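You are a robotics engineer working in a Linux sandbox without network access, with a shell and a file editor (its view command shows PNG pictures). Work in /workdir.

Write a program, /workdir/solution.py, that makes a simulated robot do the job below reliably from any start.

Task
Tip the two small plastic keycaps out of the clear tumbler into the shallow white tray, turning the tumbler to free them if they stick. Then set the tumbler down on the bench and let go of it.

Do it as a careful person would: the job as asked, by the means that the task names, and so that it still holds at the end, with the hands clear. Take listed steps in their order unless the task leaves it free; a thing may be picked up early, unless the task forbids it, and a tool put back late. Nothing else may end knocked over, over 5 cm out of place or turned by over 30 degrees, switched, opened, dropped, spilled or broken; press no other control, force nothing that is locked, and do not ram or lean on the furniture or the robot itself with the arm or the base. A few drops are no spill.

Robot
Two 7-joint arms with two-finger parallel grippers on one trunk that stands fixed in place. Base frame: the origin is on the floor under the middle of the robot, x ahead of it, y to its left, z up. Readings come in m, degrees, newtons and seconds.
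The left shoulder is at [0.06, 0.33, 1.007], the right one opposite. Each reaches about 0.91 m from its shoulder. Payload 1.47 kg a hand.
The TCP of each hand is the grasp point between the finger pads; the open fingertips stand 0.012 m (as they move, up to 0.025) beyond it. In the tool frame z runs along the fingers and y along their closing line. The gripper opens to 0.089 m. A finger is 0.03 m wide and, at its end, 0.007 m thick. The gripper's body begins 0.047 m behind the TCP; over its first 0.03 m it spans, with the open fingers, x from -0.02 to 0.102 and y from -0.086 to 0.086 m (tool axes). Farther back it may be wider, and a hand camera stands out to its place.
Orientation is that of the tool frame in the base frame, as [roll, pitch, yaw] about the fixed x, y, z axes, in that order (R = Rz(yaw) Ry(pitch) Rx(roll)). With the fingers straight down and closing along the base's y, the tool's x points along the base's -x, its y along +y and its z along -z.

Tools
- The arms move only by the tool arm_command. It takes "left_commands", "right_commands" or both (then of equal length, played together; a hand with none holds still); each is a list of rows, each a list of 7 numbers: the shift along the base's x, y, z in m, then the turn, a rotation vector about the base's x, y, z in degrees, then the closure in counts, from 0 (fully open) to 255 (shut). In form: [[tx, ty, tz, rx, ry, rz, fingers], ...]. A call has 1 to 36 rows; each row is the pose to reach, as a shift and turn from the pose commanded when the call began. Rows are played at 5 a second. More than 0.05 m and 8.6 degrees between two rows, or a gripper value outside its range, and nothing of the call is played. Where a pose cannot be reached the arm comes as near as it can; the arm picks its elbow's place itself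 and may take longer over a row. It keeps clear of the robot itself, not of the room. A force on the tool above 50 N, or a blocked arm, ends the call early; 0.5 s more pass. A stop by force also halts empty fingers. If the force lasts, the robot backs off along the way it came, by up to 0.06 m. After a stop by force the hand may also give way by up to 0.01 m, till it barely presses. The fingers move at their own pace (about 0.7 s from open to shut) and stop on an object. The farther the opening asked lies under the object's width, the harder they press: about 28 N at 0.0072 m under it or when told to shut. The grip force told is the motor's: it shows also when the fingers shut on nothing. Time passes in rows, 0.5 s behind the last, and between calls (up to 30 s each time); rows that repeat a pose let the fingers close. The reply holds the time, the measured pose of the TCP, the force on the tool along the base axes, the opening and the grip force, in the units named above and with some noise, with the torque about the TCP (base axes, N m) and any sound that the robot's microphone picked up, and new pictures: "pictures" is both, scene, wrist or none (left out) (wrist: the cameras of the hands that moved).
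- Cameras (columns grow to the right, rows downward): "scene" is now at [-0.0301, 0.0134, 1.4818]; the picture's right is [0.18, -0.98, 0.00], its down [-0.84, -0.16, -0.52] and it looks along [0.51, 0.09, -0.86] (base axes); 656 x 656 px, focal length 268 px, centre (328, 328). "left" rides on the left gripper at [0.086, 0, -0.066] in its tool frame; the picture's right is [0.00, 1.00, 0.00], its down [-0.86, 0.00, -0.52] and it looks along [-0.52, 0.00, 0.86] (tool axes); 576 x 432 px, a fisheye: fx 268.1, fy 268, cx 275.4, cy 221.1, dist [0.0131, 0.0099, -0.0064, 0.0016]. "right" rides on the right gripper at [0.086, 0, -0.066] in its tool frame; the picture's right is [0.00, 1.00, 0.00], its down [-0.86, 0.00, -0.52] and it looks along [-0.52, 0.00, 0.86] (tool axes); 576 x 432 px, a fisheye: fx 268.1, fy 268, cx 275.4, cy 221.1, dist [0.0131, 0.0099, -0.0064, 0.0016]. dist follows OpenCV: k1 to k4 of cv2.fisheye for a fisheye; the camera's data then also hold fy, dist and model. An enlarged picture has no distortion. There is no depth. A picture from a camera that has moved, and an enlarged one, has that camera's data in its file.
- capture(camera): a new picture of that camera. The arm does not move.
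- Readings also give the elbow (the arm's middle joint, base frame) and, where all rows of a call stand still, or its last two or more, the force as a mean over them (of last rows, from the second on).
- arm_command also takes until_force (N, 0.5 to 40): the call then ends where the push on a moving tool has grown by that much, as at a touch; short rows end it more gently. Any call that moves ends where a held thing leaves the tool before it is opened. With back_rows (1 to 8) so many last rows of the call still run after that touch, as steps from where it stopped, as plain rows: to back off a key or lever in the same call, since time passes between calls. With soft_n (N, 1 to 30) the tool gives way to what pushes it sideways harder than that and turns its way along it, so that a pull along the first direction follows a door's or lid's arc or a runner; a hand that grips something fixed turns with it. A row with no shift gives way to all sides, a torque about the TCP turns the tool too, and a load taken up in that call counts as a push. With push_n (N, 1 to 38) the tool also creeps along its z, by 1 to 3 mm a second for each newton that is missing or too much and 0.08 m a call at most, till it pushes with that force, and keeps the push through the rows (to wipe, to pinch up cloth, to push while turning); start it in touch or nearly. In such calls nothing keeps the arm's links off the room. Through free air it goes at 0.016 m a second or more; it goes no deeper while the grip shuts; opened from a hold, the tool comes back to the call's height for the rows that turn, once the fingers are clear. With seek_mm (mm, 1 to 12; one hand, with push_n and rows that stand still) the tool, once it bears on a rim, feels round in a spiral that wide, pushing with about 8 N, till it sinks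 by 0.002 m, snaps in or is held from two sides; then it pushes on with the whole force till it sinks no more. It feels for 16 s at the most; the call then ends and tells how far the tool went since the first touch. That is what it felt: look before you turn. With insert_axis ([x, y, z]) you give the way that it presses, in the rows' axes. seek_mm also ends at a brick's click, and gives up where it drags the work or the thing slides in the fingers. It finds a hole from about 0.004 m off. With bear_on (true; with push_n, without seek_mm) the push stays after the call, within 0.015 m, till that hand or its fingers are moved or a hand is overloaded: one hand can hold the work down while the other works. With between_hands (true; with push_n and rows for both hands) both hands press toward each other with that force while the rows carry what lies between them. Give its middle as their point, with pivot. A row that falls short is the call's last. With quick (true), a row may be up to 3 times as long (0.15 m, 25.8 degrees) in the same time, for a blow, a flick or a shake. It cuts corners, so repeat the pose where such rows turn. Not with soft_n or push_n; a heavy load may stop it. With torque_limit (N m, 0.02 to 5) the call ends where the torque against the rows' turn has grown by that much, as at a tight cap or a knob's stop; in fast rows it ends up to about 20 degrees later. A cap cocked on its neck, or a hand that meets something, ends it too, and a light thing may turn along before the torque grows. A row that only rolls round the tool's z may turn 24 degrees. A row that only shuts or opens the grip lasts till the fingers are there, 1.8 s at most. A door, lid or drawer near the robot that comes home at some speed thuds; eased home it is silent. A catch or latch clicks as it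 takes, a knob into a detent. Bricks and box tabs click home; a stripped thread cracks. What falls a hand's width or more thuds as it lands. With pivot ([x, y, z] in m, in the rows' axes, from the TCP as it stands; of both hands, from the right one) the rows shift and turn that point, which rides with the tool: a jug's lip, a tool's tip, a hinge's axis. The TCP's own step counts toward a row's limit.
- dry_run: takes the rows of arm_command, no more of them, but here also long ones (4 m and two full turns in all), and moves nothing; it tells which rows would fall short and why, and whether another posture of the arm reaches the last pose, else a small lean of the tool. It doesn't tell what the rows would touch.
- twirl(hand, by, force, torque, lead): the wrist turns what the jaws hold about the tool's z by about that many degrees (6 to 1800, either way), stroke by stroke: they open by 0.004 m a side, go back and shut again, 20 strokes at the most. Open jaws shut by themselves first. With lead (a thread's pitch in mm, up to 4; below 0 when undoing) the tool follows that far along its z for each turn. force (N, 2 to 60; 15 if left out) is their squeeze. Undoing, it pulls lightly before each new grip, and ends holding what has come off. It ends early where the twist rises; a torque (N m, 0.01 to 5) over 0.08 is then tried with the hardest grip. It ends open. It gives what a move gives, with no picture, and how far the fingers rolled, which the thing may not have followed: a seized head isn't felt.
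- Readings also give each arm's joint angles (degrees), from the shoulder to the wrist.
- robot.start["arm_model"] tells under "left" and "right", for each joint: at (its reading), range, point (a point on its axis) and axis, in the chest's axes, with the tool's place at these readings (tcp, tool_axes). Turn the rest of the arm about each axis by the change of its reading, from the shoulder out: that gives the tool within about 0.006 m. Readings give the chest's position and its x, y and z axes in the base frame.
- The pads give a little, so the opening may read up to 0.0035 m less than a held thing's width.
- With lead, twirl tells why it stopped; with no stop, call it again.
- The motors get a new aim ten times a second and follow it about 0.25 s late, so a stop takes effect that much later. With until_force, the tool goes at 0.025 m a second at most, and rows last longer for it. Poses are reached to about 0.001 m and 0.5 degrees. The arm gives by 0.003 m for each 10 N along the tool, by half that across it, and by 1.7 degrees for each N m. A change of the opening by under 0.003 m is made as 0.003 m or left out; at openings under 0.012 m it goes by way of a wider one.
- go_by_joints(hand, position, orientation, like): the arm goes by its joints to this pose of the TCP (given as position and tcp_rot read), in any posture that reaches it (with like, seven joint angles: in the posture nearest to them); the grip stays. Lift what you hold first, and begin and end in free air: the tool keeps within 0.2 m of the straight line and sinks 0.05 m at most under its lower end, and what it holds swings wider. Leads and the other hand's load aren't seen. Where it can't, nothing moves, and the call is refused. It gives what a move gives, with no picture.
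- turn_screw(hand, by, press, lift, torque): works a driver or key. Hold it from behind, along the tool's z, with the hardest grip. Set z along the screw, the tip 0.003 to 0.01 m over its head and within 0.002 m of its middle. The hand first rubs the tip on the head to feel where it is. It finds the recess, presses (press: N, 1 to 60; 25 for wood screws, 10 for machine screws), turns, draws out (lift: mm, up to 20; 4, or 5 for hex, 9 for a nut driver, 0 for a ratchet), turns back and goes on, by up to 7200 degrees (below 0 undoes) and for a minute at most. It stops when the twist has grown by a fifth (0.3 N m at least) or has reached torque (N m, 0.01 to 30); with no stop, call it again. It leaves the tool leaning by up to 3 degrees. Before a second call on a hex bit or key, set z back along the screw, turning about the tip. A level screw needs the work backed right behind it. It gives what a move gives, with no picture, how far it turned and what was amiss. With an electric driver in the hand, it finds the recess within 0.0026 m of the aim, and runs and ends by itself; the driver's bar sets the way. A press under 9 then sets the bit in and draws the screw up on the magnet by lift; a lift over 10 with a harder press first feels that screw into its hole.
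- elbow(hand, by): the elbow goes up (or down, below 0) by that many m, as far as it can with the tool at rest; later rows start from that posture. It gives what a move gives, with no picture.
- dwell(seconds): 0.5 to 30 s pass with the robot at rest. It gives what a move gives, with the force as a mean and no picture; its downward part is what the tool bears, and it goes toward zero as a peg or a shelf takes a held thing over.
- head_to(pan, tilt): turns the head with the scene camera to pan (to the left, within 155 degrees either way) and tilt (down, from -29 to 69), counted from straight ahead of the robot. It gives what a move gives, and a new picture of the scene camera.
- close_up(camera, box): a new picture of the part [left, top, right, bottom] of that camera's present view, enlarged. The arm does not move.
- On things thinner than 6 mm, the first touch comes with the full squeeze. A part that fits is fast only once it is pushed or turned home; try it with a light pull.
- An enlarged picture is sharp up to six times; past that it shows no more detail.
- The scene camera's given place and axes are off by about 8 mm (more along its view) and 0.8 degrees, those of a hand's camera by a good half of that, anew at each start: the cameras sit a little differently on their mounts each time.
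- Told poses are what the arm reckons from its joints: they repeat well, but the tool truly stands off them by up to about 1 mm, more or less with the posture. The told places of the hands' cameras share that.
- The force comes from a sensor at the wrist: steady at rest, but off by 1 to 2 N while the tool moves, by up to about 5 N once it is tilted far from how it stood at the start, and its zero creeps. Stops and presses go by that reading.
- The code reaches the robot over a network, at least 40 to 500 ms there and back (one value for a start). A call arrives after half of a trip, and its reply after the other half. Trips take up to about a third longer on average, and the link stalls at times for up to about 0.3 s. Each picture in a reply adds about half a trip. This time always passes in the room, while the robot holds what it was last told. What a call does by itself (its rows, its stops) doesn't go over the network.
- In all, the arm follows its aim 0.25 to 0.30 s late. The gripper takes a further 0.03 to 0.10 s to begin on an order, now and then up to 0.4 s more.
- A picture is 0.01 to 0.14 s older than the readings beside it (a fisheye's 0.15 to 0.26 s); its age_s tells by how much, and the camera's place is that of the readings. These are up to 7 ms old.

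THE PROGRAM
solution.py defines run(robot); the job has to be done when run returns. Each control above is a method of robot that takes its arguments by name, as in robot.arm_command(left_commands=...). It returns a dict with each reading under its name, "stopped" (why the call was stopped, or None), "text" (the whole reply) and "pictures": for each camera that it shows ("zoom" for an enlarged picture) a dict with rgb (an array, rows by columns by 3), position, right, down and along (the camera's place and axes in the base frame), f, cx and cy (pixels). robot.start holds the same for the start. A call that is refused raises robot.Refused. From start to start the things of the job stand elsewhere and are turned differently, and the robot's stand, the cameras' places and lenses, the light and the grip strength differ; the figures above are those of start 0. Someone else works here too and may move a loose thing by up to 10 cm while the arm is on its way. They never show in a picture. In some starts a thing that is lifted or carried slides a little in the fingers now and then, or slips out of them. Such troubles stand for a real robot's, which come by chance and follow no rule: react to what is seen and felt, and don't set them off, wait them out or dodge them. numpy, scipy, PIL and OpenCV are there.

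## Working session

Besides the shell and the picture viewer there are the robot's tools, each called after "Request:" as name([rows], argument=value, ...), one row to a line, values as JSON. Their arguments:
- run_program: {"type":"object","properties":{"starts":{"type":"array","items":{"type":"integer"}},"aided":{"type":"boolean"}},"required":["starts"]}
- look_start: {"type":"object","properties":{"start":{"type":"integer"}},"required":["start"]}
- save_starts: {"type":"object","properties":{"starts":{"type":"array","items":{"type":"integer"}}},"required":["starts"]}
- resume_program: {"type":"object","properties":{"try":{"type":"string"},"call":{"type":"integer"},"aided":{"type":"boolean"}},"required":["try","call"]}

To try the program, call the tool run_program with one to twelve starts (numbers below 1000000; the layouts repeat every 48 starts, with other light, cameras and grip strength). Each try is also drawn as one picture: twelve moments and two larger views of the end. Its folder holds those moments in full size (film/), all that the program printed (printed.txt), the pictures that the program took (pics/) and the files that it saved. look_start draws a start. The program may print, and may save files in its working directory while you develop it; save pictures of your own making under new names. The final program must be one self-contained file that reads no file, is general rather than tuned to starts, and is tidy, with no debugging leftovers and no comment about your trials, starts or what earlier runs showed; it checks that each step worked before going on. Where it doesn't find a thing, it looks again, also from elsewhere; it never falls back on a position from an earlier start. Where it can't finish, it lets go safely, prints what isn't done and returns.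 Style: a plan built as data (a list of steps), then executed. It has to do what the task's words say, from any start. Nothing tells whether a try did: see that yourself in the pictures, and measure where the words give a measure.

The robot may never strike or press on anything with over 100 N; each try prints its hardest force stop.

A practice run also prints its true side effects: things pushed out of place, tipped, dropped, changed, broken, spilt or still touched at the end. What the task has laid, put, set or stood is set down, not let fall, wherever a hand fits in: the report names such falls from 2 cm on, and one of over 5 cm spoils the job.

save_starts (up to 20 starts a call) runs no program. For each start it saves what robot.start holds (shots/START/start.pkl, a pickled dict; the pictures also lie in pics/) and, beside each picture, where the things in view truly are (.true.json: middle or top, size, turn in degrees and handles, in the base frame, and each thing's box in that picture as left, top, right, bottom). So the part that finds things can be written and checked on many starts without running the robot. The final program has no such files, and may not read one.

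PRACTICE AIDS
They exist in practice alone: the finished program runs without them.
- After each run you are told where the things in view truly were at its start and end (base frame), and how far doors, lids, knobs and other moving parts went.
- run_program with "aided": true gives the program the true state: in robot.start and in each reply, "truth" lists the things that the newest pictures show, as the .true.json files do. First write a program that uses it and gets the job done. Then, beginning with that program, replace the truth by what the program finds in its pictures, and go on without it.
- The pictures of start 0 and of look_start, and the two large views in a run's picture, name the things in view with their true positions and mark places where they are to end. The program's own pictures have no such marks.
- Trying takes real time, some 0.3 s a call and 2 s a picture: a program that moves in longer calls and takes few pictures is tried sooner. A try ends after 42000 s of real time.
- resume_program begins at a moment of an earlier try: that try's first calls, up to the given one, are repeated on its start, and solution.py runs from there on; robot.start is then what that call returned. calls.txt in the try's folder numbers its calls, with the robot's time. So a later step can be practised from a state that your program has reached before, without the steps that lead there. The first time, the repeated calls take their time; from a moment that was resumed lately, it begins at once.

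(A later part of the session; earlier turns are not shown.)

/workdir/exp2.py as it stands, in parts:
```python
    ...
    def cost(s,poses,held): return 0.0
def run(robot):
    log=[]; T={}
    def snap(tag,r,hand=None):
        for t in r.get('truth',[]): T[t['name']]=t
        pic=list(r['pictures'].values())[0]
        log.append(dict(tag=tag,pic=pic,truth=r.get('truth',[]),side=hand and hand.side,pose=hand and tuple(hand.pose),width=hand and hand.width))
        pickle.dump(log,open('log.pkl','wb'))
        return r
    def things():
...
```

Request:
run_program(starts=[0,2,7,15], aided=true)

```text
start 0: the program ran to its end; ended at 80 s after 43 calls; force stops 0; side effects: none; picture: runs/004_start0/film.png
truly, at the start (base frame, m): tumbler middle [0.7, 0.12, 0.786], turned 180.0 degrees; weighing tray middle [0.658, -0.042, 0.747], turned 164.0 degrees
truly, at the end (base frame, m): tumbler middle [0.701, 0.12, 0.786], turned 180.0 degrees; weighing tray middle [0.658, -0.042, 0.747], turned 164.0 degrees; spare keycap middle [0.651, -0.068, 0.751], turned -12.0 degrees; spare keycap middle [0.671, -0.031, 0.751], turned 30.0 degrees; usb stick middle [0.78, 0.25, 0.744], turned -108.0 degrees; blue rechargeable battery middle [0.859, 0.243, 0.747], turned 110.0 degrees; white rechargeable battery middle [0.824, 0.311, 0.747], turned -160.0 degrees; green rechargeable battery middle [0.901, 0.321, 0.747], turned -105.0 degrees; orange rechargeable battery middle [0.966, 0.247, 0.747], turned -25.0 degrees; returns card middle [0.805, -0.22, 0.74], turned -88.0 degrees; spare keycap middle [1.015, 0.268, 0.745], turned 31.0 degrees; single board computer middle [1.04, 0.16, 0.756], turned -90.0 degrees; battery charger middle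 [0.95, 0.4, 0.77], turned -90.0 degrees; memory card middle [1.055, 0.154, 0.774], turned -90.0 degrees; rubber stamp middle [0.885, -0.215, 0.779], turned -102.0 degrees; charger lid middle [0.98, 0.4, 0.804], turned to -0.0 degrees (shut 0.0, open 110.0)
truly, parts that move: charger lid turns from 0 (shut) to 110 (open) degrees: -0 at the start, -0 to -0 on the way, -0 at the end
.786] 0 tray [ 0.658 -0.042] caps [[1.0, -156.0, 17.0], [8.0, -179.0, 17.0]]
lifted w 0.0753 F [ 0.1  -0.11 -2.56] None cup [0.7, 0.12, 0.81] 0 tray [ 0.658 -0.042] caps [[1.0, -156.0, 41.0], [8.0, -179.0, 41.0]]
over w 0.0753 F [-0.1  0.  -2.8] None cup [0.591, -0.005, 0.81] 0 tray [ 0.658 -0.042] caps [[72.0, -5.0, 41.0], [77.0, -29.0, 41.0]]
Pour(spot=array([0.0133, 0.    , 0.    ]), heading=np.float64(165.0), spin=np.float64(15.0))
ready w 0.0753 F [ 0.1 -0.4 -2.8] None cup [0.595, -0.007, 0.822] 60 tray [ 0.658 -0.042] caps [[89.0, -11.0, 52.0], [83.0, -30.0, 50.0]]
brink w 0.0753 F [ 0.3  0.  -2.8] None cup [0.603, -0.013, 0.801] 84 tray [ 0.658 -0.042] caps [[86.0, -11.0, 38.0], [80.0, -29.0, 38.0]]
90 w 0.0753 F [ 0.1 -0.2 -2.9] None cup [0.606, -0.015, 0.792] 90 tray [ 0.658 -0.042] caps [[84.0, -10.0, 31.0], [79.0, -28.0, 30.0]]
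93 w 0.0753 F [ 0.  -0.1 -2.9] None cup [0.608, -0.015, 0.793] 93 tray [ 0.658 -0.042] caps [[83.0, -10.0, 33.0], [77.0, -29.0, 33.0]]
96 w 0.0753 F [ 0.2  0.  -3. ] None cup [0.61, -0.017, 0.795] 95 tray [ 0.658 -0.042] caps [[82.0, -9.0, 37.0], [76.0, -28.0, 36.0]]
99 w 0.0753 F [-0.1  0.  -2.7] None cup [0.612, -0.018, 0.797] 99 tray [ 0.658 -0.042] caps [[79.0, -13.0, 37.0], [66.0, -22.0, 35.0]]
102 w 0.0753 F [ 0.2 -0.3 -2.8] None cup [0.613, -0.019, 0.799] 102 tray [ 0.658 -0.042] caps [[78.0, -12.0, 40.0], [65.0, -21.0, 37.0]]
105 w 0.0753 F [ 0.  -0.1 -3. ] None cup [0.616, -0.02, 0.801] 105 tray [ 0.658 -0.042] caps [[-0.0, 27.0, 11.0], [-9.0, -14.0, 11.0]]
raised w 0.0753 F [ 0.  -0.2 -3.1] None cup [0.616, -0.02, 0.822] 104 tray [ 0.658 -0.042] caps [[-0.0, 27.0, 11.0], [-9.0, -14.0, 11.0]]
check w 0.0753 F [ 0.2  0.  -2.6] None cup [0.595, -0.008, 0.821] 60 tray [ 0.658 -0.042] caps [[-0.0, 27.0, 11.0], [-9.0, -14.0, 11.0]]
back w 0.0753 F [ 0.  -0.2 -2.8] None cup [0.701, 0.119, 0.81] 0 tray [ 0.658 -0.042] caps [[-0.0, 27.0, 11.0], [-9.0, -14.0, 11.0]]
down w 0.0753 F [ 1.1 -0.6 -0.3] stopped in row 11 (right hand): the force on the tool changed by as much as was asked; the commanded pose now lies on the row's line, as far along as the tool got cup [0.701, 0.12, 0.786] 0 tray [ 0.658 -0.042] caps [[-0.0, 27.0, 11.0], [-9.0, -14.0, 11.0]]
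away w 0.0883 F [-0.1 -0.3 -0.2] None cup [0.701, 0.12, 0.786] 0 tray [ 0.658 -0.042] caps [[-0.0, 27.0, 11.0], [-9.0, -14.0, 11.0]]
RESULT [[-0.0, 27.0, 11.0], [-9.0, -14.0, 11.0]] Pour(spot=array([0.0133, 0.    , 0.    ]), heading=np.float64(165.0), spin=np.float64(15.0))

start 2: the program ran to its end; ended at 83 s after 45 calls; force stops 0; side effects: none; picture: runs/004_start2/film.png
truly, at the start (base frame, m): tumbler middle [0.75, 0.17, 0.786], turned 180.0 degrees; weighing tray middle [0.695, -0.224, 0.747], turned 7.0 degrees
truly, at the end (base frame, m): tumbler middle [0.751, 0.17, 0.786], turned 180.0 degrees; weighing tray middle [0.695, -0.224, 0.747], turned 7.0 degrees; spare keycap middle [0.662, -0.23, 0.751], turned 28.0 degrees; usb stick middle [0.83, 0.301, 0.744], turned -108.0 degrees; blue rechargeable battery middle [0.909, 0.294, 0.747], turned 110.0 degrees; white rechargeable battery middle [0.874, 0.361, 0.747], turned -160.0 degrees; green rechargeable battery middle [0.951, 0.372, 0.747], turned -105.0 degrees; returns card middle [0.855, -0.17, 0.74], turned -88.0 degrees; orange rechargeable battery middle [1.016, 0.298, 0.747], turned -25.0 degrees; rubber stamp middle [0.935, -0.165, 0.779], turned -102.0 degrees; single board computer middle [1.09, 0.21, 0.756], turned -90.0 degrees; spare keycap middle [1.065, 0.318, 0.745], turned 31.0 degrees; sponge middle [1.085, 0.015, 0.756]; memory card middle [1.105, 0.204, 0.774], turned -90.0 degrees; battery charger middle [1.0, 0.45, 0.77], turned -90.0 degrees
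truly, parts that move: charger lid turns from 0 (shut) to 110 (open) degrees: -0 at the start, -0 to -0 on the way, -0 at the end
0, 372.0, 17.0], [104.0, 396.0, 17.0]]
lifted w 0.0752 F [-1.27 -1.26 -3.46] None cup [0.751, 0.17, 0.81] 1 tray [ 0.695 -0.224] caps [[102.0, 372.0, 40.0], [105.0, 396.0, 41.0]]
over w 0.0752 F [-0.9 -1.2 -3.9] None cup [0.618, -0.3, 0.809] 1 tray [ 0.695 -0.224] caps [[-94.0, -74.0, 40.0], [-77.0, -56.0, 40.0]]
Pour(spot=array([-0.04 , -0.018,  0.   ]), heading=np.float64(45.0), spin=np.float64(-45.0))
ready w 0.0752 F [-0.8 -0.5 -3.3] None cup [0.62, -0.294, 0.82] 59 tray [ 0.695 -0.224] caps [[-86.0, -81.0, 50.0], [-98.0, -61.0, 48.0]]
brink w 0.0752 F [ 0.  -0.5 -3.3] None cup [0.627, -0.286, 0.8] 84 tray [ 0.695 -0.224] caps [[-84.0, -81.0, 39.0], [-98.0, -63.0, 35.0]]
90 w 0.0752 F [-0.3 -0.8 -3.6] None cup [0.63, -0.283, 0.794] 89 tray [ 0.695 -0.224] caps [[-82.0, -81.0, 35.0], [-97.0, -63.0, 31.0]]
93 w 0.0752 F [ 0.1 -0.4 -3.8] None cup [0.631, -0.282, 0.795] 92 tray [ 0.695 -0.224] caps [[-80.0, -72.0, 32.0], [-86.0, -53.0, 29.0]]
96 w 0.0752 F [ 0.2 -0.5 -3.6] None cup [0.631, -0.28, 0.796] 95 tray [ 0.695 -0.224] caps [[-81.0, -72.0, 36.0], [-86.0, -52.0, 32.0]]
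99 w 0.0752 F [ 0.  -0.2 -3.6] None cup [0.634, -0.277, 0.799] 99 tray [ 0.695 -0.224] caps [[-78.0, -70.0, 40.0], [-84.0, -50.0, 36.0]]
102 w 0.0752 F [-0.1 -0.9 -3.9] None cup [0.634, -0.276, 0.801] 102 tray [ 0.695 -0.224] caps [[-72.0, -61.0, 38.0], [-72.0, -43.0, 33.0]]
105 w 0.0752 F [-0.1 -0.6 -3.5] None cup [0.637, -0.274, 0.803] 104 tray [ 0.695 -0.224] caps [[-49.0, -27.0, 26.0], [-21.0, 11.0, 9.0]]
108 w 0.0752 F [ 0.  -0.2 -3.5] None cup [0.638, -0.272, 0.805] 108 tray [ 0.695 -0.224] caps [[-33.0, -2.0, 11.0], [-19.0, 12.0, 9.0]]
raised w 0.0752 F [ 0.1 -0.4 -3.5] None cup [0.638, -0.272, 0.824] 108 tray [ 0.695 -0.224] caps [[-33.0, -2.0, 11.0], [-19.0, 12.0, 9.0]]
check w 0.0752 F [-0.3 -0.8 -3.2] None cup [0.621, -0.293, 0.821] 60 tray [ 0.695 -0.224] caps [[-33.0, -2.0, 11.0], [-19.0, 12.0, 9.0]]
back w 0.0752 F [-1.1 -1.4 -3.4] None cup [0.751, 0.169, 0.809] 1 tray [ 0.695 -0.224] caps []
down w 0.0752 F [-0.4 -1.3 -1.3] stopped in row 11 (left hand): the force on the tool changed by as much as was asked; the commanded pose now lies on the row's line, as far along as the tool got cup [0.751, 0.17, 0.786] 0 tray [ 0.695 -0.224] caps []
away w 0.0884 F [-1.4 -1.2 -0.9] None cup [0.751, 0.17, 0.786] 0 tray [ 0.695 -0.224] caps []
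RESULT [[-33.0, -2.0, 11.0], [-19.0, 12.0, 9.0]] Pour(spot=array([-0.04 , -0.018,  0.   ]), heading=np.float64(45.0), spin=np.float64(-45.0))

start 7: the program ran to its end; ended at 73 s after 45 calls; force stops 0; side effects: none; picture: runs/004_start7/film.png
truly, at the start (base frame, m): tumbler middle [0.7, 0.07, 0.786], turned 180.0 degrees; weighing tray middle [0.842, 0.05, 0.747], turned -39.0 degrees
truly, at the end (base frame, m): tumbler middle [0.7, 0.069, 0.786], turned 180.0 degrees; weighing tray middle [0.842, 0.05, 0.747], turned -39.0 degrees; spare keycap middle [0.817, 0.07, 0.749], turned 163.0 degrees; spare keycap middle [0.812, 0.047, 0.749], turned -105.0 degrees; usb stick middle [0.78, 0.2, 0.744], turned -108.0 degrees; white rechargeable battery middle [0.824, 0.261, 0.747], turned -160.0 degrees; blue rechargeable battery middle [0.859, 0.193, 0.747], turned 110.0 degrees; green rechargeable battery middle [0.901, 0.271, 0.747], turned -105.0 degrees; orange rechargeable battery middle [0.966, 0.197, 0.747], turned -25.0 degrees; battery charger middle [0.95, 0.35, 0.77], turned -90.0 degrees; spare keycap middle [1.015, 0.218, 0.745], turned 31.0 degrees; charger lid middle [0.98, 0.35, 0.804], turned to -0.0 degrees (shut 0.0, open 110.0); single board computer middle [1.04, 0.11, 0.756], turned -90.0 degrees; memory card middle [1.055, 0.104, 0.774], turned -90.0 degrees; small computer's power button middle [1.056, 0.076, 0.772], slid to -0.0 (shut 0.0, open 0.002); spare keycap middle [1.062, 0.228, 0.745], turned -63.0 degrees
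truly, parts that move: charger lid turns from 0 (shut) to 110 (open) degrees: -0 at the start, -0 to -0 on the way, -0 at the end; small computer's power button slides from 0 (shut) to 2 (open) mm: -0 at the start, -0 to -0 on the way, -0 at the end
-131.0, -66.0, 17.0]]
lifted w 0.0753 F [-1.06  1.03 -3.98] None cup [0.699, 0.069, 0.809] 1 tray [0.842 0.05 ] caps [[-116.0, -84.0, 40.0], [-130.0, -64.0, 40.0]]
over w 0.0753 F [-0.9  1.2 -3.8] None cup [0.832, 0.152, 0.809] 1 tray [0.842 0.05 ] caps [[-63.0, 65.0, 40.0], [-81.0, 81.0, 40.0]]
Pour(spot=array([-0.04 ,  0.018,  0.   ]), heading=np.float64(300.0), spin=np.float64(45.0))
ready w 0.0753 F [-1.1  0.1 -2.9] None cup [0.832, 0.148, 0.82] 60 tray [0.842 0.05 ] caps [[-70.0, 83.0, 47.0], [-85.0, 84.0, 57.0]]
brink w 0.0753 F [-1.2  0.1 -3. ] None cup [0.83, 0.138, 0.8] 84 tray [0.842 0.05 ] caps [[-66.0, 79.0, 32.0], [-85.0, 74.0, 36.0]]
90 w 0.0753 F [-1.1 -0.3 -2.7] None cup [0.828, 0.134, 0.794] 90 tray [0.842 0.05 ] caps [[-66.0, 78.0, 28.0], [-86.0, 72.0, 32.0]]
93 w 0.0753 F [-1.3 -0.1 -2.7] None cup [0.829, 0.132, 0.795] 94 tray [0.842 0.05 ] caps [[-64.0, 78.0, 29.0], [-84.0, 72.0, 34.0]]
96 w 0.0753 F [-1.2 -0.3 -2.8] None cup [0.828, 0.13, 0.797] 96 tray [0.842 0.05 ] caps [[-64.0, 76.0, 33.0], [-84.0, 70.0, 38.0]]
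99 w 0.0753 F [-1.3 -0.6 -2.8] None cup [0.828, 0.127, 0.799] 99 tray [0.842 0.05 ] caps [[-64.0, 76.0, 37.0], [-83.0, 69.0, 42.0]]
102 w 0.0753 F [-1.3 -0.6 -2.8] None cup [0.828, 0.125, 0.801] 102 tray [0.842 0.05 ] caps [[-61.0, 72.0, 38.0], [-55.0, 41.0, 28.0]]
105 w 0.0753 F [-1.4 -0.5 -2.9] None cup [0.827, 0.123, 0.803] 105 tray [0.842 0.05 ] caps [[-45.0, 24.0, 24.0], [-26.0, -13.0, 9.0]]
108 w 0.0753 F [-1.3 -0.6 -3. ] None cup [0.827, 0.12, 0.805] 108 tray [0.842 0.05 ] caps [[-32.0, -0.0, 9.0], [-21.0, -21.0, 9.0]]
raised w 0.0753 F [-1.4 -0.5 -2.8] None cup [0.827, 0.12, 0.825] 108 tray [0.842 0.05 ] caps [[-32.0, -0.0, 9.0], [-21.0, -21.0, 9.0]]
check w 0.0753 F [-1.2  0.2 -3.3] None cup [0.832, 0.148, 0.819] 60 tray [0.842 0.05 ] caps [[-32.0, -0.0, 9.0], [-21.0, -21.0, 9.0]]
back w 0.0753 F [-1.1  1.  -4.2] None cup [0.699, 0.069, 0.81] 0 tray [0.842 0.05 ] caps [[-32.0, -0.0, 9.0]]
down w 0.0753 F [-1.   1.1 -2.7] stopped in row 11 (left hand): the force on the tool changed by as much as was asked; the commanded pose now lies on the row's line, as far along as the tool got cup [0.7, 0.069, 0.786] 0 tray [0.842 0.05 ] caps [[-32.0, -0.0, 9.0]]
away w 0.0889 F [-1.2  1.1 -1.6] None cup [0.7, 0.069, 0.786] 0 tray [0.842 0.05 ] caps [[-32.0, -0.0, 9.0], [-21.0, -21.0, 9.0]]
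RESULT [[-32.0, -0.0, 9.0], [-21.0, -21.0, 9.0]] Pour(spot=array([-0.04 ,  0.018,  0.   ]), heading=np.float64(300.0), spin=np.float64(45.0))

start 15: the program ran to its end; ended at 74 s after 45 calls; force stops 0; side effects: none; picture: runs/004_start15/film.png
truly, at the start (base frame, m): tumbler middle [0.7, 0.02, 0.786], turned 180.0 degrees; weighing tray middle [0.905, -0.097, 0.747], turned -75.0 degrees
truly, at the end (base frame, m): tumbler middle [0.702, 0.02, 0.786], turned -180.0 degrees; weighing tray middle [0.905, -0.097, 0.747], turned -75.0 degrees; spare keycap middle [0.888, -0.11, 0.749], turned -92.0 degrees; spare keycap middle [0.904, -0.09, 0.749], turned 94.0 degrees; usb stick middle [0.78, 0.15, 0.744], turned -108.0 degrees; blue rechargeable battery middle [0.859, 0.143, 0.747], turned 110.0 degrees; white rechargeable battery middle [0.824, 0.211, 0.747], turned -160.0 degrees; green rechargeable battery middle [0.901, 0.221, 0.747], turned -105.0 degrees; orange rechargeable battery middle [0.966, 0.147, 0.747], turned -25.0 degrees; returns card middle [0.805, -0.32, 0.74], turned -88.0 degrees; single board computer middle [1.04, 0.06, 0.756], turned -90.0 degrees; spare keycap middle [1.015, 0.168, 0.745], turned 31.0 degrees; rubber stamp middle [0.885, -0.315, 0.779], turned -102.0 degrees; battery charger middle [0.95, 0.3, 0.77], turned -90.0 degrees; memory card middle [1.055, 0.054, 0.774], turned -90.0 degrees; sponge middle [1.035, -0.135, 0.756]
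truly, parts that move: charger lid turns from 0 (shut) to 110 (open) degrees: -0 at the start, -0 to -0 on the way, -0 at the end; small computer's power button slides from 0 (shut) to 2 (open) mm: -0 at the start, -0 to -0 on the way, -0 at the end
tray [ 0.905 -0.097] caps [[-154.0, -170.0, 40.0], [-178.0, -165.0, 40.0]]
over w 0.0739 F [-0.9  0.3 -2.2] None cup [0.845, -0.007, 0.809] 0 tray [ 0.905 -0.097] caps [[-90.0, -39.0, 40.0], [-113.0, -30.0, 40.0]]
Pour(spot=array([-0.04 , -0.018,  0.   ]), heading=np.float64(15.0), spin=np.float64(60.0))
ready w 0.0739 F [-1.7  0.9 -2.4] None cup [0.848, -0.01, 0.822] 60 tray [ 0.905 -0.097] caps [[-108.0, -45.0, 49.0], [-118.0, -23.0, 53.0]]
brink w 0.0739 F [-1.8  1.  -2.8] None cup [0.852, -0.019, 0.803] 84 tray [ 0.905 -0.097] caps [[-108.0, -44.0, 38.0], [-116.0, -23.0, 42.0]]
90 w 0.0739 F [-1.4  1.1 -2.8] None cup [0.854, -0.021, 0.796] 90 tray [ 0.905 -0.097] caps [[-108.0, -44.0, 33.0], [-116.0, -22.0, 36.0]]
93 w 0.0739 F [-1.6  1.  -2.7] None cup [0.855, -0.023, 0.796] 93 tray [ 0.905 -0.097] caps [[-107.0, -44.0, 35.0], [-114.0, -22.0, 39.0]]
96 w 0.0739 F [-1.3  0.9 -2.9] None cup [0.858, -0.025, 0.798] 96 tray [ 0.905 -0.097] caps [[-102.0, -40.0, 37.0], [-109.0, -26.0, 38.0]]
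99 w 0.0739 F [-1.5  1.2 -2.8] None cup [0.857, -0.028, 0.801] 99 tray [ 0.905 -0.097] caps [[-100.0, -41.0, 41.0], [-107.0, -26.0, 42.0]]
102 w 0.0739 F [-1.6  1.1 -2.9] None cup [0.859, -0.029, 0.803] 102 tray [ 0.905 -0.097] caps [[-95.0, -36.0, 41.0], [-106.0, -25.0, 45.0]]
105 w 0.0739 F [-1.5  1.4 -2.9] None cup [0.861, -0.032, 0.805] 104 tray [ 0.905 -0.097] caps [[8.0, -20.0, 9.0], [-52.0, -20.0, 28.0]]
108 w 0.0739 F [-1.7  1.4 -3. ] None cup [0.861, -0.034, 0.807] 108 tray [ 0.905 -0.097] caps [[8.0, -20.0, 9.0], [-7.0, 1.0, 9.0]]
raised w 0.0739 F [-1.6  1.3 -2.5] None cup [0.862, -0.034, 0.827] 108 tray [ 0.905 -0.097] caps [[8.0, -20.0, 9.0], [-7.0, 1.0, 9.0]]
check w 0.0739 F [-1.6  1.1 -2.6] None cup [0.847, -0.011, 0.822] 60 tray [ 0.905 -0.097] caps [[8.0, -20.0, 9.0], [-7.0, 1.0, 9.0]]
back w 0.0739 F [-1.5  0.5 -2.1] None cup [0.7, 0.02, 0.81] 1 tray [ 0.905 -0.097] caps [[8.0, -20.0, 9.0], [-7.0, 1.0, 9.0]]
down w 0.0739 F [-1.6  0.2  0.3] stopped in row 11 (right hand): the force on the tool changed by as much as was asked; the commanded pose now lies on the row's line, as far along as the tool got cup [0.702, 0.02, 0.786] 0 tray [ 0.905 -0.097] caps [[8.0, -20.0, 9.0], [-7.0, 1.0, 9.0]]
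away w 0.0888 F [-1.3  0.7  0.7] None cup [0.702, 0.02, 0.786] 0 tray [ 0.905 -0.097] caps [[8.0, -20.0, 9.0], [-7.0, 1.0, 9.0]]
RESULT [[8.0, -20.0, 9.0], [-7.0, 1.0, 9.0]] Pour(spot=array([-0.04 , -0.018,  0.   ]), heading=np.float64(15.0), spin=np.float64(60.0))
```

```bash
cd /workdir; sed -i "s/^def run(robot):/import builtins\ndef print(*a):\n    builtins.print(*a,file=open('trace.txt','a'))\ndef run(robot):/" exp2.py; cat src/a_geom.py src/c_plan.py src/d_hand.py exp2.py > solution.py; ls runs/004_start15
```

```text
calls.txt
film
film.png
log.pkl
pics
printed.txt
solution.py
```

Request:
run_program(starts=[1,3,4,5,6,8,9,10], aided=true)

```text
start 1: the program ran to its end; ended at 79 s after 45 calls; force stops 0; side effects: none; picture: runs/005_start1/film.png
truly, at the start (base frame, m): tumbler middle [0.7, 0.07, 0.786], turned 180.0 degrees; weighing tray middle [0.582, -0.108, 0.747], turned -72.0 degrees
truly, at the end (base frame, m): tumbler middle [0.701, 0.07, 0.786], turned -180.0 degrees; weighing tray middle [0.582, -0.108, 0.747], turned -72.0 degrees; spare keycap middle [0.583, -0.106, 0.751], turned -40.0 degrees; spare keycap middle [0.604, -0.127, 0.749], turned -23.0 degrees; usb stick middle [0.78, 0.2, 0.744], turned -108.0 degrees; blue rechargeable battery middle [0.859, 0.193, 0.747], turned 110.0 degrees; white rechargeable battery middle [0.824, 0.261, 0.747], turned -160.0 degrees; green rechargeable battery middle [0.901, 0.271, 0.747], turned -105.0 degrees; orange rechargeable battery middle [0.966, 0.197, 0.747], turned -25.0 degrees; returns card middle [0.805, -0.27, 0.74], turned -88.0 degrees; spare keycap middle [1.015, 0.218, 0.745], turned 31.0 degrees; single board computer middle [1.04, 0.11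, 0.756], turned -90.0 degrees; battery charger middle [0.95, 0.35, 0.77], turned -90.0 degrees; memory card middle [1.055, 0.104, 0.774], turned -90.0 degrees; rubber stamp middle [0.885, -0.265, 0.779], turned -102.0 degrees; charger lid middle [0.98, 0.35, 0.804], turned to -0.0 degrees (shut 0.0, open 110.0)
truly, parts that move: charger lid turns from 0 (shut) to 110 (open) degrees: -0 at the start, -0 to -0 on the way, -0 at the end

start 3: the program ran to its end; ended at 92 s after 45 calls; force stops 0; side effects: none; picture: runs/005_start3/film.png
truly, at the start (base frame, m): tumbler middle [0.7, 0.07, 0.786], turned 180.0 degrees; weighing tray middle [0.662, -0.247, 0.747], turned -53.0 degrees
truly, at the end (base frame, m): tumbler middle [0.701, 0.07, 0.786], turned -180.0 degrees; weighing tray middle [0.662, -0.247, 0.747], turned -53.0 degrees; spare keycap middle [0.654, -0.249, 0.751], turned -34.0 degrees; spare keycap middle [0.668, -0.26, 0.751], turned -60.0 degrees; usb stick middle [0.78, 0.2, 0.744], turned -108.0 degrees; blue rechargeable battery middle [0.859, 0.193, 0.747], turned 110.0 degrees; white rechargeable battery middle [0.824, 0.261, 0.747], turned -160.0 degrees; green rechargeable battery middle [0.901, 0.271, 0.747], turned -105.0 degrees; orange rechargeable battery middle [0.966, 0.197, 0.747], turned -25.0 degrees; returns card middle [0.805, -0.27, 0.74], turned -88.0 degrees; spare keycap middle [1.015, 0.218, 0.745], turned 31.0 degrees; single board computer middle [1.04, 0.11, 0.756], turned -90.0 degrees; battery charger middle [0.95, 0.35, 0.77], turned -90.0 degrees; memory card middle [1.055, 0.104, 0.774], turned -90.0 degrees; rubber stamp middle [0.885, -0.265, 0.779], turned -102.0 degrees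; charger lid middle [0.98, 0.35, 0.804], turned to -0.0 degrees (shut 0.0, open 110.0)
truly, parts that move: charger lid turns from 0 (shut) to 110 (open) degrees: -0 at the start, -0 to -0 on the way, -0 at the end; ink pad lid turns from 0 (shut) to 178 (open) degrees: 178 at the start, 178 to 178 on the way, 178 at the end

start 4: the program ran to its end; ended at 82 s after 45 calls; force stops 0; side effects: none; picture: runs/005_start4/film.png
truly, at the start (base frame, m): tumbler middle [0.7, 0.17, 0.786], turned 180.0 degrees; weighing tray middle [0.595, -0.163, 0.747], turned 91.0 degrees
truly, at the end (base frame, m): tumbler middle [0.701, 0.17, 0.786], turned 180.0 degrees; weighing tray middle [0.595, -0.163, 0.747], turned 91.0 degrees; spare keycap middle [0.59, -0.162, 0.749], turned 96.0 degrees; usb stick middle [0.78, 0.3, 0.744], turned -108.0 degrees; blue rechargeable battery middle [0.859, 0.293, 0.747], turned 110.0 degrees; white rechargeable battery middle [0.824, 0.361, 0.747], turned -160.0 degrees; green rechargeable battery middle [0.901, 0.371, 0.747], turned -105.0 degrees; orange rechargeable battery middle [0.966, 0.297, 0.747], turned -25.0 degrees; returns card middle [0.805, -0.17, 0.74], turned -88.0 degrees; spare keycap middle [1.015, 0.318, 0.745], turned 31.0 degrees; single board computer middle [1.04, 0.21, 0.756], turned -90.0 degrees; battery charger middle [0.95, 0.45, 0.77], turned -90.0 degrees; memory card middle [1.055, 0.204, 0.774], turned -90.0 degrees; rubber stamp middle [0.885, -0.165, 0.779], turned -102.0 degrees; sponge middle [1.035, 0.015, 0.756]; charger lid middle [0.98, 0.45, 0.804], turned to -0.0 degrees (shut 0.0, open 110.0)
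truly, parts that move: charger lid turns from 0 (shut) to 110 (open) degrees: -0 at the start, -0 to -0 on the way, -0 at the end; ink pad lid turns from 0 (shut) to 178 (open) degrees: 178 at the start, 178 to 178 on the way, 178 at the end; small computer's power button slides from 0 (shut) to 2 (open) mm: -0 at the start, -0 to -0 on the way, -0 at the end

start 5: the program ran to its end; ended at 83 s after 43 calls; force stops 0; side effects: none; picture: runs/005_start5/film.png
truly, at the start (base frame, m): tumbler middle [0.7, 0.12, 0.786], turned 180.0 degrees; weighing tray middle [0.668, -0.03, 0.747], turned -161.0 degrees
truly, at the end (base frame, m): tumbler middle [0.704, 0.12, 0.786], turned -179.0 degrees; weighing tray middle [0.668, -0.033, 0.747], turned -160.0 degrees; spare keycap middle [0.668, -0.053, 0.751], turned 54.0 degrees; spare keycap middle [0.651, -0.03, 0.749], turned -168.0 degrees; usb stick middle [0.78, 0.25, 0.744], turned -108.0 degrees; blue rechargeable battery middle [0.859, 0.243, 0.747], turned 110.0 degrees; white rechargeable battery middle [0.824, 0.311, 0.747], turned -160.0 degrees; returns card middle [0.805, -0.22, 0.74], turned -88.0 degrees; green rechargeable battery middle [0.901, 0.321, 0.747], turned -105.0 degrees; orange rechargeable battery middle [0.966, 0.247, 0.747], turned -25.0 degrees; rubber stamp middle [0.885, -0.215, 0.779], turned -102.0 degrees; single board computer middle [1.04, 0.16, 0.756], turned -90.0 degrees; sponge middle [1.035, -0.035, 0.756]; spare keycap middle [1.015, 0.268, 0.745], turned 31.0 degrees; memory card middle [1.055, 0.154, 0.774], turned -90.0 degrees; ink pad middle [0.959, -0.21, 0.746], turned -92.0 degrees
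truly, parts that move: charger lid turns from 0 (shut) to 110 (open) degrees: -0 at the start, -0 to -0 on the way, -0 at the end; small computer's power button slides from 0 (shut) to 2 (open) mm: -0 at the start, -0 to -0 on the way, -0 at the end; ink pad lid turns from 0 (shut) to 178 (open) degrees: 178 at the start, 178 to 178 on the way, 178 at the end

start 6: the program ran to its end; ended at 114 s after 51 calls; force stops 0; side effects: none; picture: runs/005_start6/film.png
truly, at the start (base frame, m): tumbler middle [0.7, 0.12, 0.786], turned 180.0 degrees; weighing tray middle [0.689, -0.187, 0.747], turned 57.0 degrees
truly, at the end (base frame, m): tumbler middle [0.728, 0.112, 0.786], turned 175.0 degrees; weighing tray middle [0.675, -0.234, 0.747], turned 62.0 degrees; spare keycap middle [0.665, -0.222, 0.749], turned 134.0 degrees; spare keycap middle [0.686, -0.261, 0.751], turned -78.0 degrees; usb stick middle [0.78, 0.25, 0.744], turned -108.0 degrees; blue rechargeable battery middle [0.859, 0.243, 0.747], turned 110.0 degrees; white rechargeable battery middle [0.824, 0.311, 0.747], turned -160.0 degrees; green rechargeable battery middle [0.901, 0.321, 0.747], turned -105.0 degrees; orange rechargeable battery middle [0.966, 0.247, 0.747], turned -25.0 degrees; returns card middle [0.805, -0.22, 0.74], turned -88.0 degrees; spare keycap middle [1.015, 0.268, 0.745], turned 31.0 degrees; single board computer middle [1.04, 0.16, 0.756], turned -90.0 degrees; battery charger middle [0.95, 0.4, 0.77], turned -90.0 degrees; memory card middle [1.055, 0.154, 0.774], turned -90.0 degrees; rubber stamp middle [0.885, -0.215, 0.779], turned -102.0 degrees; charger lid middle [0.98, 0.4, 0.804], turned to -0.0 degrees (shut 0.0, open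 110.0)
truly, parts that move: charger lid turns from 0 (shut) to 110 (open) degrees: -0 at the start, -0 to -0 on the way, -0 at the end; ink pad lid turns from 0 (shut) to 178 (open) degrees: 178 at the start, 178 to 178 on the way, 178 at the end; small computer's power button slides from 0 (shut) to 2 (open) mm: -0 at the start, -0 to -0 on the way, -0 at the end

start 8: the program ran to its end; ended at 89 s after 49 calls; force stops 0; side effects: none; picture: runs/005_start8/film.png
truly, at the start (base frame, m): tumbler middle [0.7, 0.17, 0.786], turned 180.0 degrees; weighing tray middle [0.581, -0.2, 0.747], turned -8.0 degrees
truly, at the end (base frame, m): tumbler middle [0.704, 0.163, 0.786], turned 172.0 degrees; weighing tray middle [0.581, -0.199, 0.747], turned -7.0 degrees; spare keycap middle [0.57, -0.188, 0.751], turned 126.0 degrees; spare keycap middle [0.58, -0.181, 0.751], turned 129.0 degrees; usb stick middle [0.78, 0.3, 0.744], turned -108.0 degrees; white rechargeable battery middle [0.824, 0.361, 0.747], turned -160.0 degrees; blue rechargeable battery middle [0.859, 0.293, 0.747], turned 110.0 degrees; green rechargeable battery middle [0.901, 0.371, 0.747], turned -105.0 degrees; orange rechargeable battery middle [0.966, 0.297, 0.747], turned -25.0 degrees; battery charger middle [0.95, 0.45, 0.77], turned -90.0 degrees; spare keycap middle [1.015, 0.318, 0.745], turned 31.0 degrees; charger lid middle [0.98, 0.45, 0.804], turned to -0.0 degrees (shut 0.0, open 110.0); single board computer middle [1.04, 0.21, 0.756], turned -90.0 degrees; memory card middle [1.055, 0.204, 0.774], turned -90.0 degrees; small computer's power button middle [1.056, 0.176, 0.772], slid to -0.0 (shut 0.0, open 0.002); spare keycap middle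 [1.062, 0.328, 0.745], turned -63.0 degrees
truly, parts that move: charger lid turns from 0 (shut) to 110 (open) degrees: -0 at the start, -0 to -0 on the way, -0 at the end; small computer's power button slides from 0 (shut) to 2 (open) mm: -0 at the start, -0 to -0 on the way, -0 at the end; ink pad lid turns from 0 (shut) to 178 (open) degrees: 178 at the start, 178 to 178 on the way, 178 at the end

start 9: the program ran to its end; ended at 79 s after 45 calls; force stops 0; side effects: none; picture: runs/005_start9/film.png
truly, at the start (base frame, m): tumbler middle [0.75, 0.07, 0.786], turned 180.0 degrees; weighing tray middle [0.625, -0.098, 0.747], turned 164.0 degrees
truly, at the end (base frame, m): tumbler middle [0.751, 0.07, 0.786], turned -180.0 degrees; weighing tray middle [0.625, -0.098, 0.747], turned 164.0 degrees; spare keycap middle [0.624, -0.112, 0.751], turned 3.0 degrees; spare keycap middle [0.634, -0.09, 0.751], turned -35.0 degrees; usb stick middle [0.83, 0.2, 0.744], turned -108.0 degrees; blue rechargeable battery middle [0.909, 0.193, 0.747], turned 110.0 degrees; white rechargeable battery middle [0.874, 0.261, 0.747], turned -160.0 degrees; green rechargeable battery middle [0.951, 0.271, 0.747], turned -105.0 degrees; orange rechargeable battery middle [1.016, 0.197, 0.747], turned -25.0 degrees; returns card middle [0.855, -0.27, 0.74], turned -88.0 degrees; spare keycap middle [1.065, 0.218, 0.745], turned 31.0 degrees; single board computer middle [1.09, 0.11, 0.756], turned -90.0 degrees; battery charger middle [1.0, 0.35, 0.77], turned -90.0 degrees; memory card middle [1.105, 0.104, 0.774], turned -90.0 degrees; charger lid middle [1.03, 0.35, 0.804], turned to -0.0 degrees (shut 0.0, open 110.0); rubber stamp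 middle [0.935, -0.265, 0.779], turned -102.0 degrees
truly, parts that move: charger lid turns from 0 (shut) to 110 (open) degrees: -0 at the start, -0 to -0 on the way, -0 at the end

start 10: the program ran to its end; ended at 108 s after 59 calls; force stops 0; side effects: none; picture: runs/005_start10/film.png
truly, at the start (base frame, m): tumbler middle [0.75, 0.12, 0.786], turned 180.0 degrees; weighing tray middle [0.687, -0.057, 0.747], turned -21.0 degrees
truly, at the end (base frame, m): tumbler middle [0.752, 0.123, 0.786], turned -168.0 degrees; weighing tray middle [0.687, -0.057, 0.747], turned -21.0 degrees; usb stick middle [0.83, 0.251, 0.744], turned -108.0 degrees; blue rechargeable battery middle [0.909, 0.244, 0.747], turned 110.0 degrees; returns card middle [0.855, -0.22, 0.74], turned -88.0 degrees; white rechargeable battery middle [0.874, 0.311, 0.747], turned -160.0 degrees; rubber stamp middle [0.935, -0.215, 0.779], turned -102.0 degrees; orange rechargeable battery middle [1.016, 0.248, 0.747], turned -25.0 degrees; green rechargeable battery middle [0.951, 0.322, 0.747], turned -105.0 degrees; sponge middle [1.085, -0.035, 0.756]; single board computer middle [1.09, 0.16, 0.756], turned -90.0 degrees; ink pad middle [1.009, -0.21, 0.746], turned -92.0 degrees; small computer's power button middle [1.106, 0.126, 0.772], slid to -0.0 (shut 0.0, open 0.002); memory card middle [1.105, 0.154, 0.774], turned -90.0 degrees; spare keycap middle [1.065, 0.268, 0.745], turned 31.0 degrees; pen middle [0.9, -0.33, 0.745], turned -172.0 degrees
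truly, parts that move: small computer's power button slides from 0 (shut) to 2 (open) mm: -0 at the start, -0 to -0 on the way, -0 at the end; ink pad lid turns from 0 (shut) to 178 (open) degrees: 178 at the start, 178 to 178 on the way, 178 at the end; charger lid turns from 0 (shut) to 110 (open) degrees: -0 at the start, -0 to -0 on the way, -0 at the end
```

```bash
cd /workdir; for s in 5 6 8 10; do echo "== $s"; grep -v '^Choice\|^RESULT' runs/005_start$s/trace.txt | sed 's/stopped in row.*tool got/STOP/; s/\.0,/,/g; s/\.0\]/]/g; s/None //; s/np.float64//g' | cut -c1-150 | grep -v '^\(9[369]\|11[17]\|12[0369]\|away\|at\) '; done; for s in 1 3 4 9; do grep -h '^RESULT' runs/005_start$s/trace.txt | cut -c1-60;  grep -h '^shut\|^back' runs/005_start$s/trace.txt | cut -c1-70; done
```

```text
== 5
high w 0.089 F [-0.3  0.2  0.1] cup [0.7, 0.12, 0.786] 0 tray [ 0.668 -0.03 ] caps [[-75, -120, 17], [-83, -143, 17]]
near w 0.089 F [-0.4  0.4  0. ] cup [0.7, 0.12, 0.786] 0 tray [ 0.668 -0.03 ] caps []
shut w 0.0739 F [-0.41  0.35  0.19] cup [0.701, 0.12, 0.786] 0 tray [ 0.668 -0.03 ] caps [[-76, -120, 17], [-84, -142, 17]]
lifted w 0.0739 F [-0.55  0.24 -2.52] cup [0.701, 0.12, 0.809] 0 tray [ 0.668 -0.03 ] caps [[-76, -120, 39], [-84, -142, 39]]
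over w 0.0733 F [-1.1 -0.1 -2.9] cup [0.61, -0.105, 0.811] 4 tray [ 0.668 -0.03 ] caps [[89, 61, 42], [74, 42, 42]]
Pour(spot=array([0.0267, 0.018 , 0.    ]), heading=(210.0), spin=(-30.0))
ready w 0.0733 F [-0.6  0.1 -2.9] cup [0.615, -0.099, 0.82] 63 tray [ 0.668 -0.03 ] caps [[82, 70, 52], [92, 49, 49]]
brink w 0.0733 F [-0.6  0.6 -2.2] cup [0.619, -0.094, 0.798] 88 tray [ 0.668 -0.03 ] caps [[81, 69, 38], [92, 49, 34]]
90 w 0.0733 F [0.1 1.  2.1] cup [0.622, -0.09, 0.791] 94 tray [ 0.668 -0.031] caps [[80, 66, 34], [90, 46, 30]]
102 w 0.0733 F [-0.4  0.2 -3. ] cup [0.627, -0.085, 0.797] 105 tray [ 0.668 -0.033] caps [[25, 26, 17], [15, -9, 9]]
105 w 0.0733 F [-0.8  0.1 -2.7] cup [0.628, -0.082, 0.799] 108 tray [ 0.668 -0.033] caps [[7, 19, 11], [15, -9, 9]]
raised w 0.0733 F [-1.   0.3 -2.4] cup [0.628, -0.083, 0.818] 108 tray [ 0.668 -0.033] caps [[7, 19, 11], [15, -9, 9]]
check w 0.0733 F [-0.5  0.6 -2.5] cup [0.614, -0.099, 0.819] 64 tray [ 0.668 -0.033] caps [[7, 19, 11], [15, -9, 9]]
back w 0.073 F [-0.2  0.4 -2.7] cup [0.705, 0.122, 0.816] 3 tray [ 0.668 -0.033] caps [[7, 19, 11]]
down w 0.073 F [-0.4  0.4 -1.4] cup [0.706, 0.122, 0.788] 3 tray [ 0.668 -0.033] caps [[7, 19, 11], [15, -9, 9]]
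== 6
high w 0.0887 F [-0.8 -0.5 -2.1] cup [0.7, 0.12, 0.786] 0 tray [ 0.689 -0.187] caps [[253, 151, 17], [274, 165, 17]]
near w 0.0887 F [-0.8 -0.7 -2. ] cup [0.7, 0.12, 0.786] 0 tray [ 0.689 -0.187] caps []
shut w 0.0752 F [-0.97 -0.35 -1.89] cup [0.7, 0.12, 0.786] 0 tray [ 0.689 -0.187] caps [[253, 151, 17], [274, 165, 17]]
lifted w 0.0752 F [-0.94 -0.53 -4.68] cup [0.699, 0.12, 0.81] 0 tray [ 0.689 -0.187] caps [[253, 152, 41], [273, 165, 41]]
over w 0.0771 F [-0.9 -0.4 -4.8] cup [0.719, -0.112, 0.793] 2 tray [ 0.685 -0.213] caps [[91, 22, 24], [115, 28, 24]]
Pour(spot=array([0.0133, 0.    , 0.    ]), heading=(195.0), spin=(15.0))
ready w 0.0771 F [ 0.  -0.1 -3.1] cup [0.713, -0.13, 0.815] 61 tray [ 0.676 -0.233] caps [[123, 36, 48], [126, 15, 44]]
brink w 0.0768 F [ 0.2 -0.5 -2.8] cup [0.699, -0.158, 0.795] 72 tray [ 0.676 -0.233] caps [[92, 28, 25], [91, 15, 26]]
90 w 0.0768 F [0.1 0.5 2.1] cup [0.699, -0.161, 0.791] 79 tray [ 0.676 -0.234] caps [[92, 27, 23], [92, 14, 23]]
102 w 0.0768 F [-0.1 -0.4 -3. ] cup [0.697, -0.169, 0.799] 91 tray [ 0.675 -0.234] caps [[90, 24, 36], [89, 11, 35]]
105 w 0.0768 F [-0.1 -0.2 -3.1] cup [0.695, -0.172, 0.802] 94 tray [ 0.675 -0.234] caps [[89, 25, 40], [88, 12, 39]]
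108 w 0.0768 F [-0.1 -0.4 -3.2] cup [0.695, -0.174, 0.804] 96 tray [ 0.675 -0.234] caps [[88, 24, 43], [87, 11, 42]]
114 w 0.0768 F [-0.1 -0.1 -3.1] cup [0.693, -0.18, 0.809] 102 tray [ 0.675 -0.234] caps [[6, 14, 9], [41, 1, 37]]
raised w 0.0768 F [-0.2 -0.4 -3.3] cup [0.693, -0.182, 0.831] 105 tray [ 0.675 -0.234] caps [[6, 14, 9], [-18, -22, 11]]
check w 0.0764 F [ 0.2  0.  -2.9] cup [0.7, -0.155, 0.808] 41 tray [ 0.675 -0.234] caps [[6, 14, 9], [-18, -22, 11]]
back w 0.0764 F [-0.9 -0.3 -4.8] cup [0.709, 0.117, 0.795] 19 tray [ 0.675 -0.234] caps [[6, 14, 9], [-19, -22, 11]]
down w 0.0764 F [-0.7 -0.8 -2.6] STOP cup [0.709, 0.117, 0.794] 17 tray [ 0.675 -0.234] caps [[6, 14, 9], [-19, -22, 11]]
== 8
high w 0.0889 F [ 0.4 -0.3  0.1] cup [0.7, 0.17, 0.786] 0 tray [ 0.581 -0.2  ] caps [[68, 371, 17]]
near w 0.0889 F [ 0.3 -0.1  0. ] cup [0.7, 0.17, 0.786] 0 tray [ 0.581 -0.2  ] caps []
shut w 0.0752 F [0.12 0.04 0.21] cup [0.7, 0.17, 0.786] 0 tray [ 0.581 -0.2  ] caps [[68, 371, 17], [65, 395, 17]]
lifted w 0.0752 F [ 0.37  0.11 -2.59] cup [0.7, 0.17, 0.809] 0 tray [ 0.581 -0.2  ] caps [[68, 371, 40], [65, 395, 40]]
over w 0.0752 F [ 0.2 -0.3 -2.6] cup [0.66, -0.16, 0.809] 0 tray [ 0.581 -0.2  ] caps [[69, 40, 40], [76, 62, 40]]
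Pour(spot=array([0.0133, 0.018 , 0.    ]), heading=(210.0), spin=(30.0))
ready w 0.0737 F [ 0.3 -0.1 -2.7] cup [0.65, -0.165, 0.818] 56 tray [ 0.581 -0.2  ] caps [[69, 51, 43], [80, 55, 56]]
brink w 0.0737 F [ 0.  -0.1 -2.4] cup [0.643, -0.168, 0.797] 80 tray [ 0.581 -0.2  ] caps [[73, 54, 28], [80, 54, 45]]
90 w 0.0737 F [ 1.2 -0.2  2.6] cup [0.641, -0.169, 0.791] 86 tray [ 0.581 -0.2  ] caps [[74, 54, 26], [79, 54, 42]]
102 w 0.0737 F [ 0.2  0.  -2.7] cup [0.633, -0.172, 0.796] 98 tray [ 0.581 -0.199] caps [[51, 38, 28], [67, 40, 35]]
105 w 0.0737 F [ 0.1  0.  -2.7] cup [0.631, -0.173, 0.798] 101 tray [ 0.581 -0.199] caps [[42, 33, 27], [62, 38, 33]]
108 w 0.0737 F [ 0.4  0.1 -2.5] cup [0.629, -0.174, 0.8] 104 tray [ 0.581 -0.199] caps [[8, 15, 16], [26, 24, 23]]
114 w 0.0737 F [ 0.3  0.2 -2.6] cup [0.624, -0.176, 0.803] 110 tray [ 0.581 -0.199] caps [[-12, 10, 11], [-3, 18, 11]]
raised w 0.0737 F [ 0.2  0.  -2.8] cup [0.624, -0.176, 0.823] 110 tray [ 0.581 -0.199] caps [[-12, 10, 11], [-3, 18, 11]]
check w 0.0737 F [ 0.3 -0.3 -2.6] cup [0.65, -0.165, 0.819] 56 tray [ 0.581 -0.199] caps [[-12, 10, 11], [-3, 18, 11]]
back w 0.0737 F [ 0.4 -0.1 -2.6] cup [0.703, 0.165, 0.81] 4 tray [ 0.581 -0.199] caps [[-12, 10, 11], [-3, 18, 11]]
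down w 0.0737 F [ 0.7 -0.2 -0.6] STOP cup [0.704, 0.164, 0.788] 4 tray [ 0.581 -0.199] caps [[-12, 10, 11], [-3, 18, 11]]
== 10
high w 0.089 F [0.4 0.  0.1] cup [0.75, 0.12, 0.786] 0 tray [ 0.687 -0.057] caps [[-0, 177, 17], [-9, 199, 17]]
near w 0.089 F [0.5 0.  0.2] cup [0.75, 0.12, 0.786] 0 tray [ 0.687 -0.057] caps []
shut w 0.0752 F [ 0.63 -0.16  0.17] cup [0.75, 0.12, 0.786] 0 tray [ 0.687 -0.057] caps [[-0, 177, 17], [-9, 199, 17]]
lifted w 0.0752 F [ 0.43 -0.07 -2.6 ] cup [0.75, 0.12, 0.809] 0 tray [ 0.687 -0.057] caps [[-0, 177, 39], [-9, 199, 39]]
over w 0.0752 F [ 0.5  0.2 -2. ] cup [0.75, -0.135, 0.809] 1 tray [ 0.687 -0.057] caps [[88, -62, 40], [84, -38, 40]]
Pour(spot=array([ 0.0267, -0.018 ,  0.    ]), heading=(150.0), spin=(-30.0))
ready w 0.0752 F [ 0.4 -0.1 -2.7] cup [0.743, -0.129, 0.82] 60 tray [ 0.687 -0.057] caps [[96, -62, 62], [89, -56, 46]]
brink w 0.0742 F [ 0.3 -0.4 -2.4] cup [0.738, -0.122, 0.799] 82 tray [ 0.687 -0.057] caps [[96, -55, 47], [89, -55, 31]]
90 w 0.0742 F [ 0.2  0.  -1.7] cup [0.735, -0.118, 0.791] 87 tray [ 0.687 -0.057] caps [[92, -53, 42], [87, -53, 25]]
102 w 0.0742 F [ 0.2 -0.1 -2. ] cup [0.73, -0.112, 0.799] 100 tray [ 0.687 -0.057] caps [[88, -47, 45], [73, -45, 33]]
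105 w 0.0742 F [-0.1 -0.1 -2. ] cup [0.728, -0.11, 0.799] 102 tray [ 0.687 -0.057] caps [[71, -43, 34], [53, -33, 28]]
108 w 0.0742 F [ 0.2 -0.1 -2.3] cup [0.726, -0.108, 0.803] 105 tray [ 0.687 -0.057] caps [[32, -21, 23], [-6, -1, 9]]
114 w 0.0742 F [ 0.4  0.2 -1.6] cup [0.723, -0.104, 0.805] 111 tray [ 0.687 -0.057] caps [[9, 1, 13], [-9, -0, 9]]
raised w 0.0742 F [-0.4  0.3 -1.8] cup [0.714, -0.093, 0.831] 126 tray [ 0.687 -0.057] caps [[9, 1, 13], [-9, -0, 9]]
check w 0.0742 F [ 0.4 -0.5 -2.7] cup [0.743, -0.129, 0.819] 57 tray [ 0.687 -0.057] caps [[9, 1, 13], [-9, -0, 9]]
back w 0.0736 F [ 0.3 -0.3 -2.2] cup [0.751, 0.124, 0.809] 1 tray [ 0.687 -0.057] caps []
down w 0.0736 F [ 0.5  0.4 -0.4] STOP cup [0.752, 0.123, 0.786] 0 tray [ 0.687 -0.057] caps []
RESULT [[-2.0, 2.0, 11.0], [25.0, 15.0, 9.0]] Pour(spot=arra
shut w 0.0756 F [-1.52  2.77  0.72] None cup [0.7, 0.07, 0.786] 0 tray
back w 0.0756 F [-1.5  2.9 -3.5] None cup [0.7, 0.07, 0.808] 1 tray [ 
RESULT [[-3.0, -8.0, 11.0], [14.0, -3.0, 11.0]] Pour(spot=ar
shut w 0.0756 F [ 0.31 -0.45  3.72] None cup [0.7, 0.07, 0.786] 0 tray
back w 0.0756 F [ 0.5 -0.2  1.2] None cup [0.7, 0.071, 0.81] 1 tray [ 
RESULT [[-17.0, -1.0, 9.0], [1.0, 5.0, 9.0]] Pour(spot=array
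shut w 0.0751 F [-0.84  0.66  1.17] None cup [0.701, 0.17, 0.786] 0 tr
back w 0.0751 F [-1.1  0.8 -1.5] None cup [0.7, 0.169, 0.808] 1 tray [
RESULT [[-3.0, 14.0, 11.0], [-6.0, -10.0, 11.0]] Pour(spot=a
shut w 0.0752 F [-0.68  0.79 -1.43] None cup [0.75, 0.07, 0.786] 0 tra
back w 0.0752 F [ 0.   1.  -3.9] None cup [0.75, 0.069, 0.809] 1 tray 
```

```bash
cd /workdir; cat > showlog.py <<'E'
import sys,pickle,numpy as np
from PIL import Image,ImageDraw
def show(items,out='view/a.png',cols=4,w=480):
    ims=[]
    for name,rgb in items:
        i=Image.fromarray(np.ascontiguousarray(rgb)); i=i.resize((w,int(i.height*w/i.width)),Image.LANCZOS); ImageDraw.Draw(i).text((3,3),name,fill=(255,255,0)); ims.append(i)
    H=max(i.height for i in ims); M=Image.new('RGB',(w*cols,H*((len(ims)+cols-1)//cols)))
    for k,i in enumerate(ims): M.paste(i,((k%cols)*w,(k//cols)*H))
    M.save(out)
if __name__=='__main__':
    items=[]
    for a in sys.argv[1:]:
        run,tags=a.split(':'); log=pickle.load(open(f'runs/{run}/log.pkl','rb'))
        for t in tags.split(','):
            items+=[(run+' '+t,e['pic']['rgb']) for e in log if str(e['tag'])==t][:1]
    show(items)
E
python3 showlog.py 005_start6:high,over,ready,check 004_start15:high,over,brink,raised 005_start8:near,ready,108,check
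```

```text
(no output)
```

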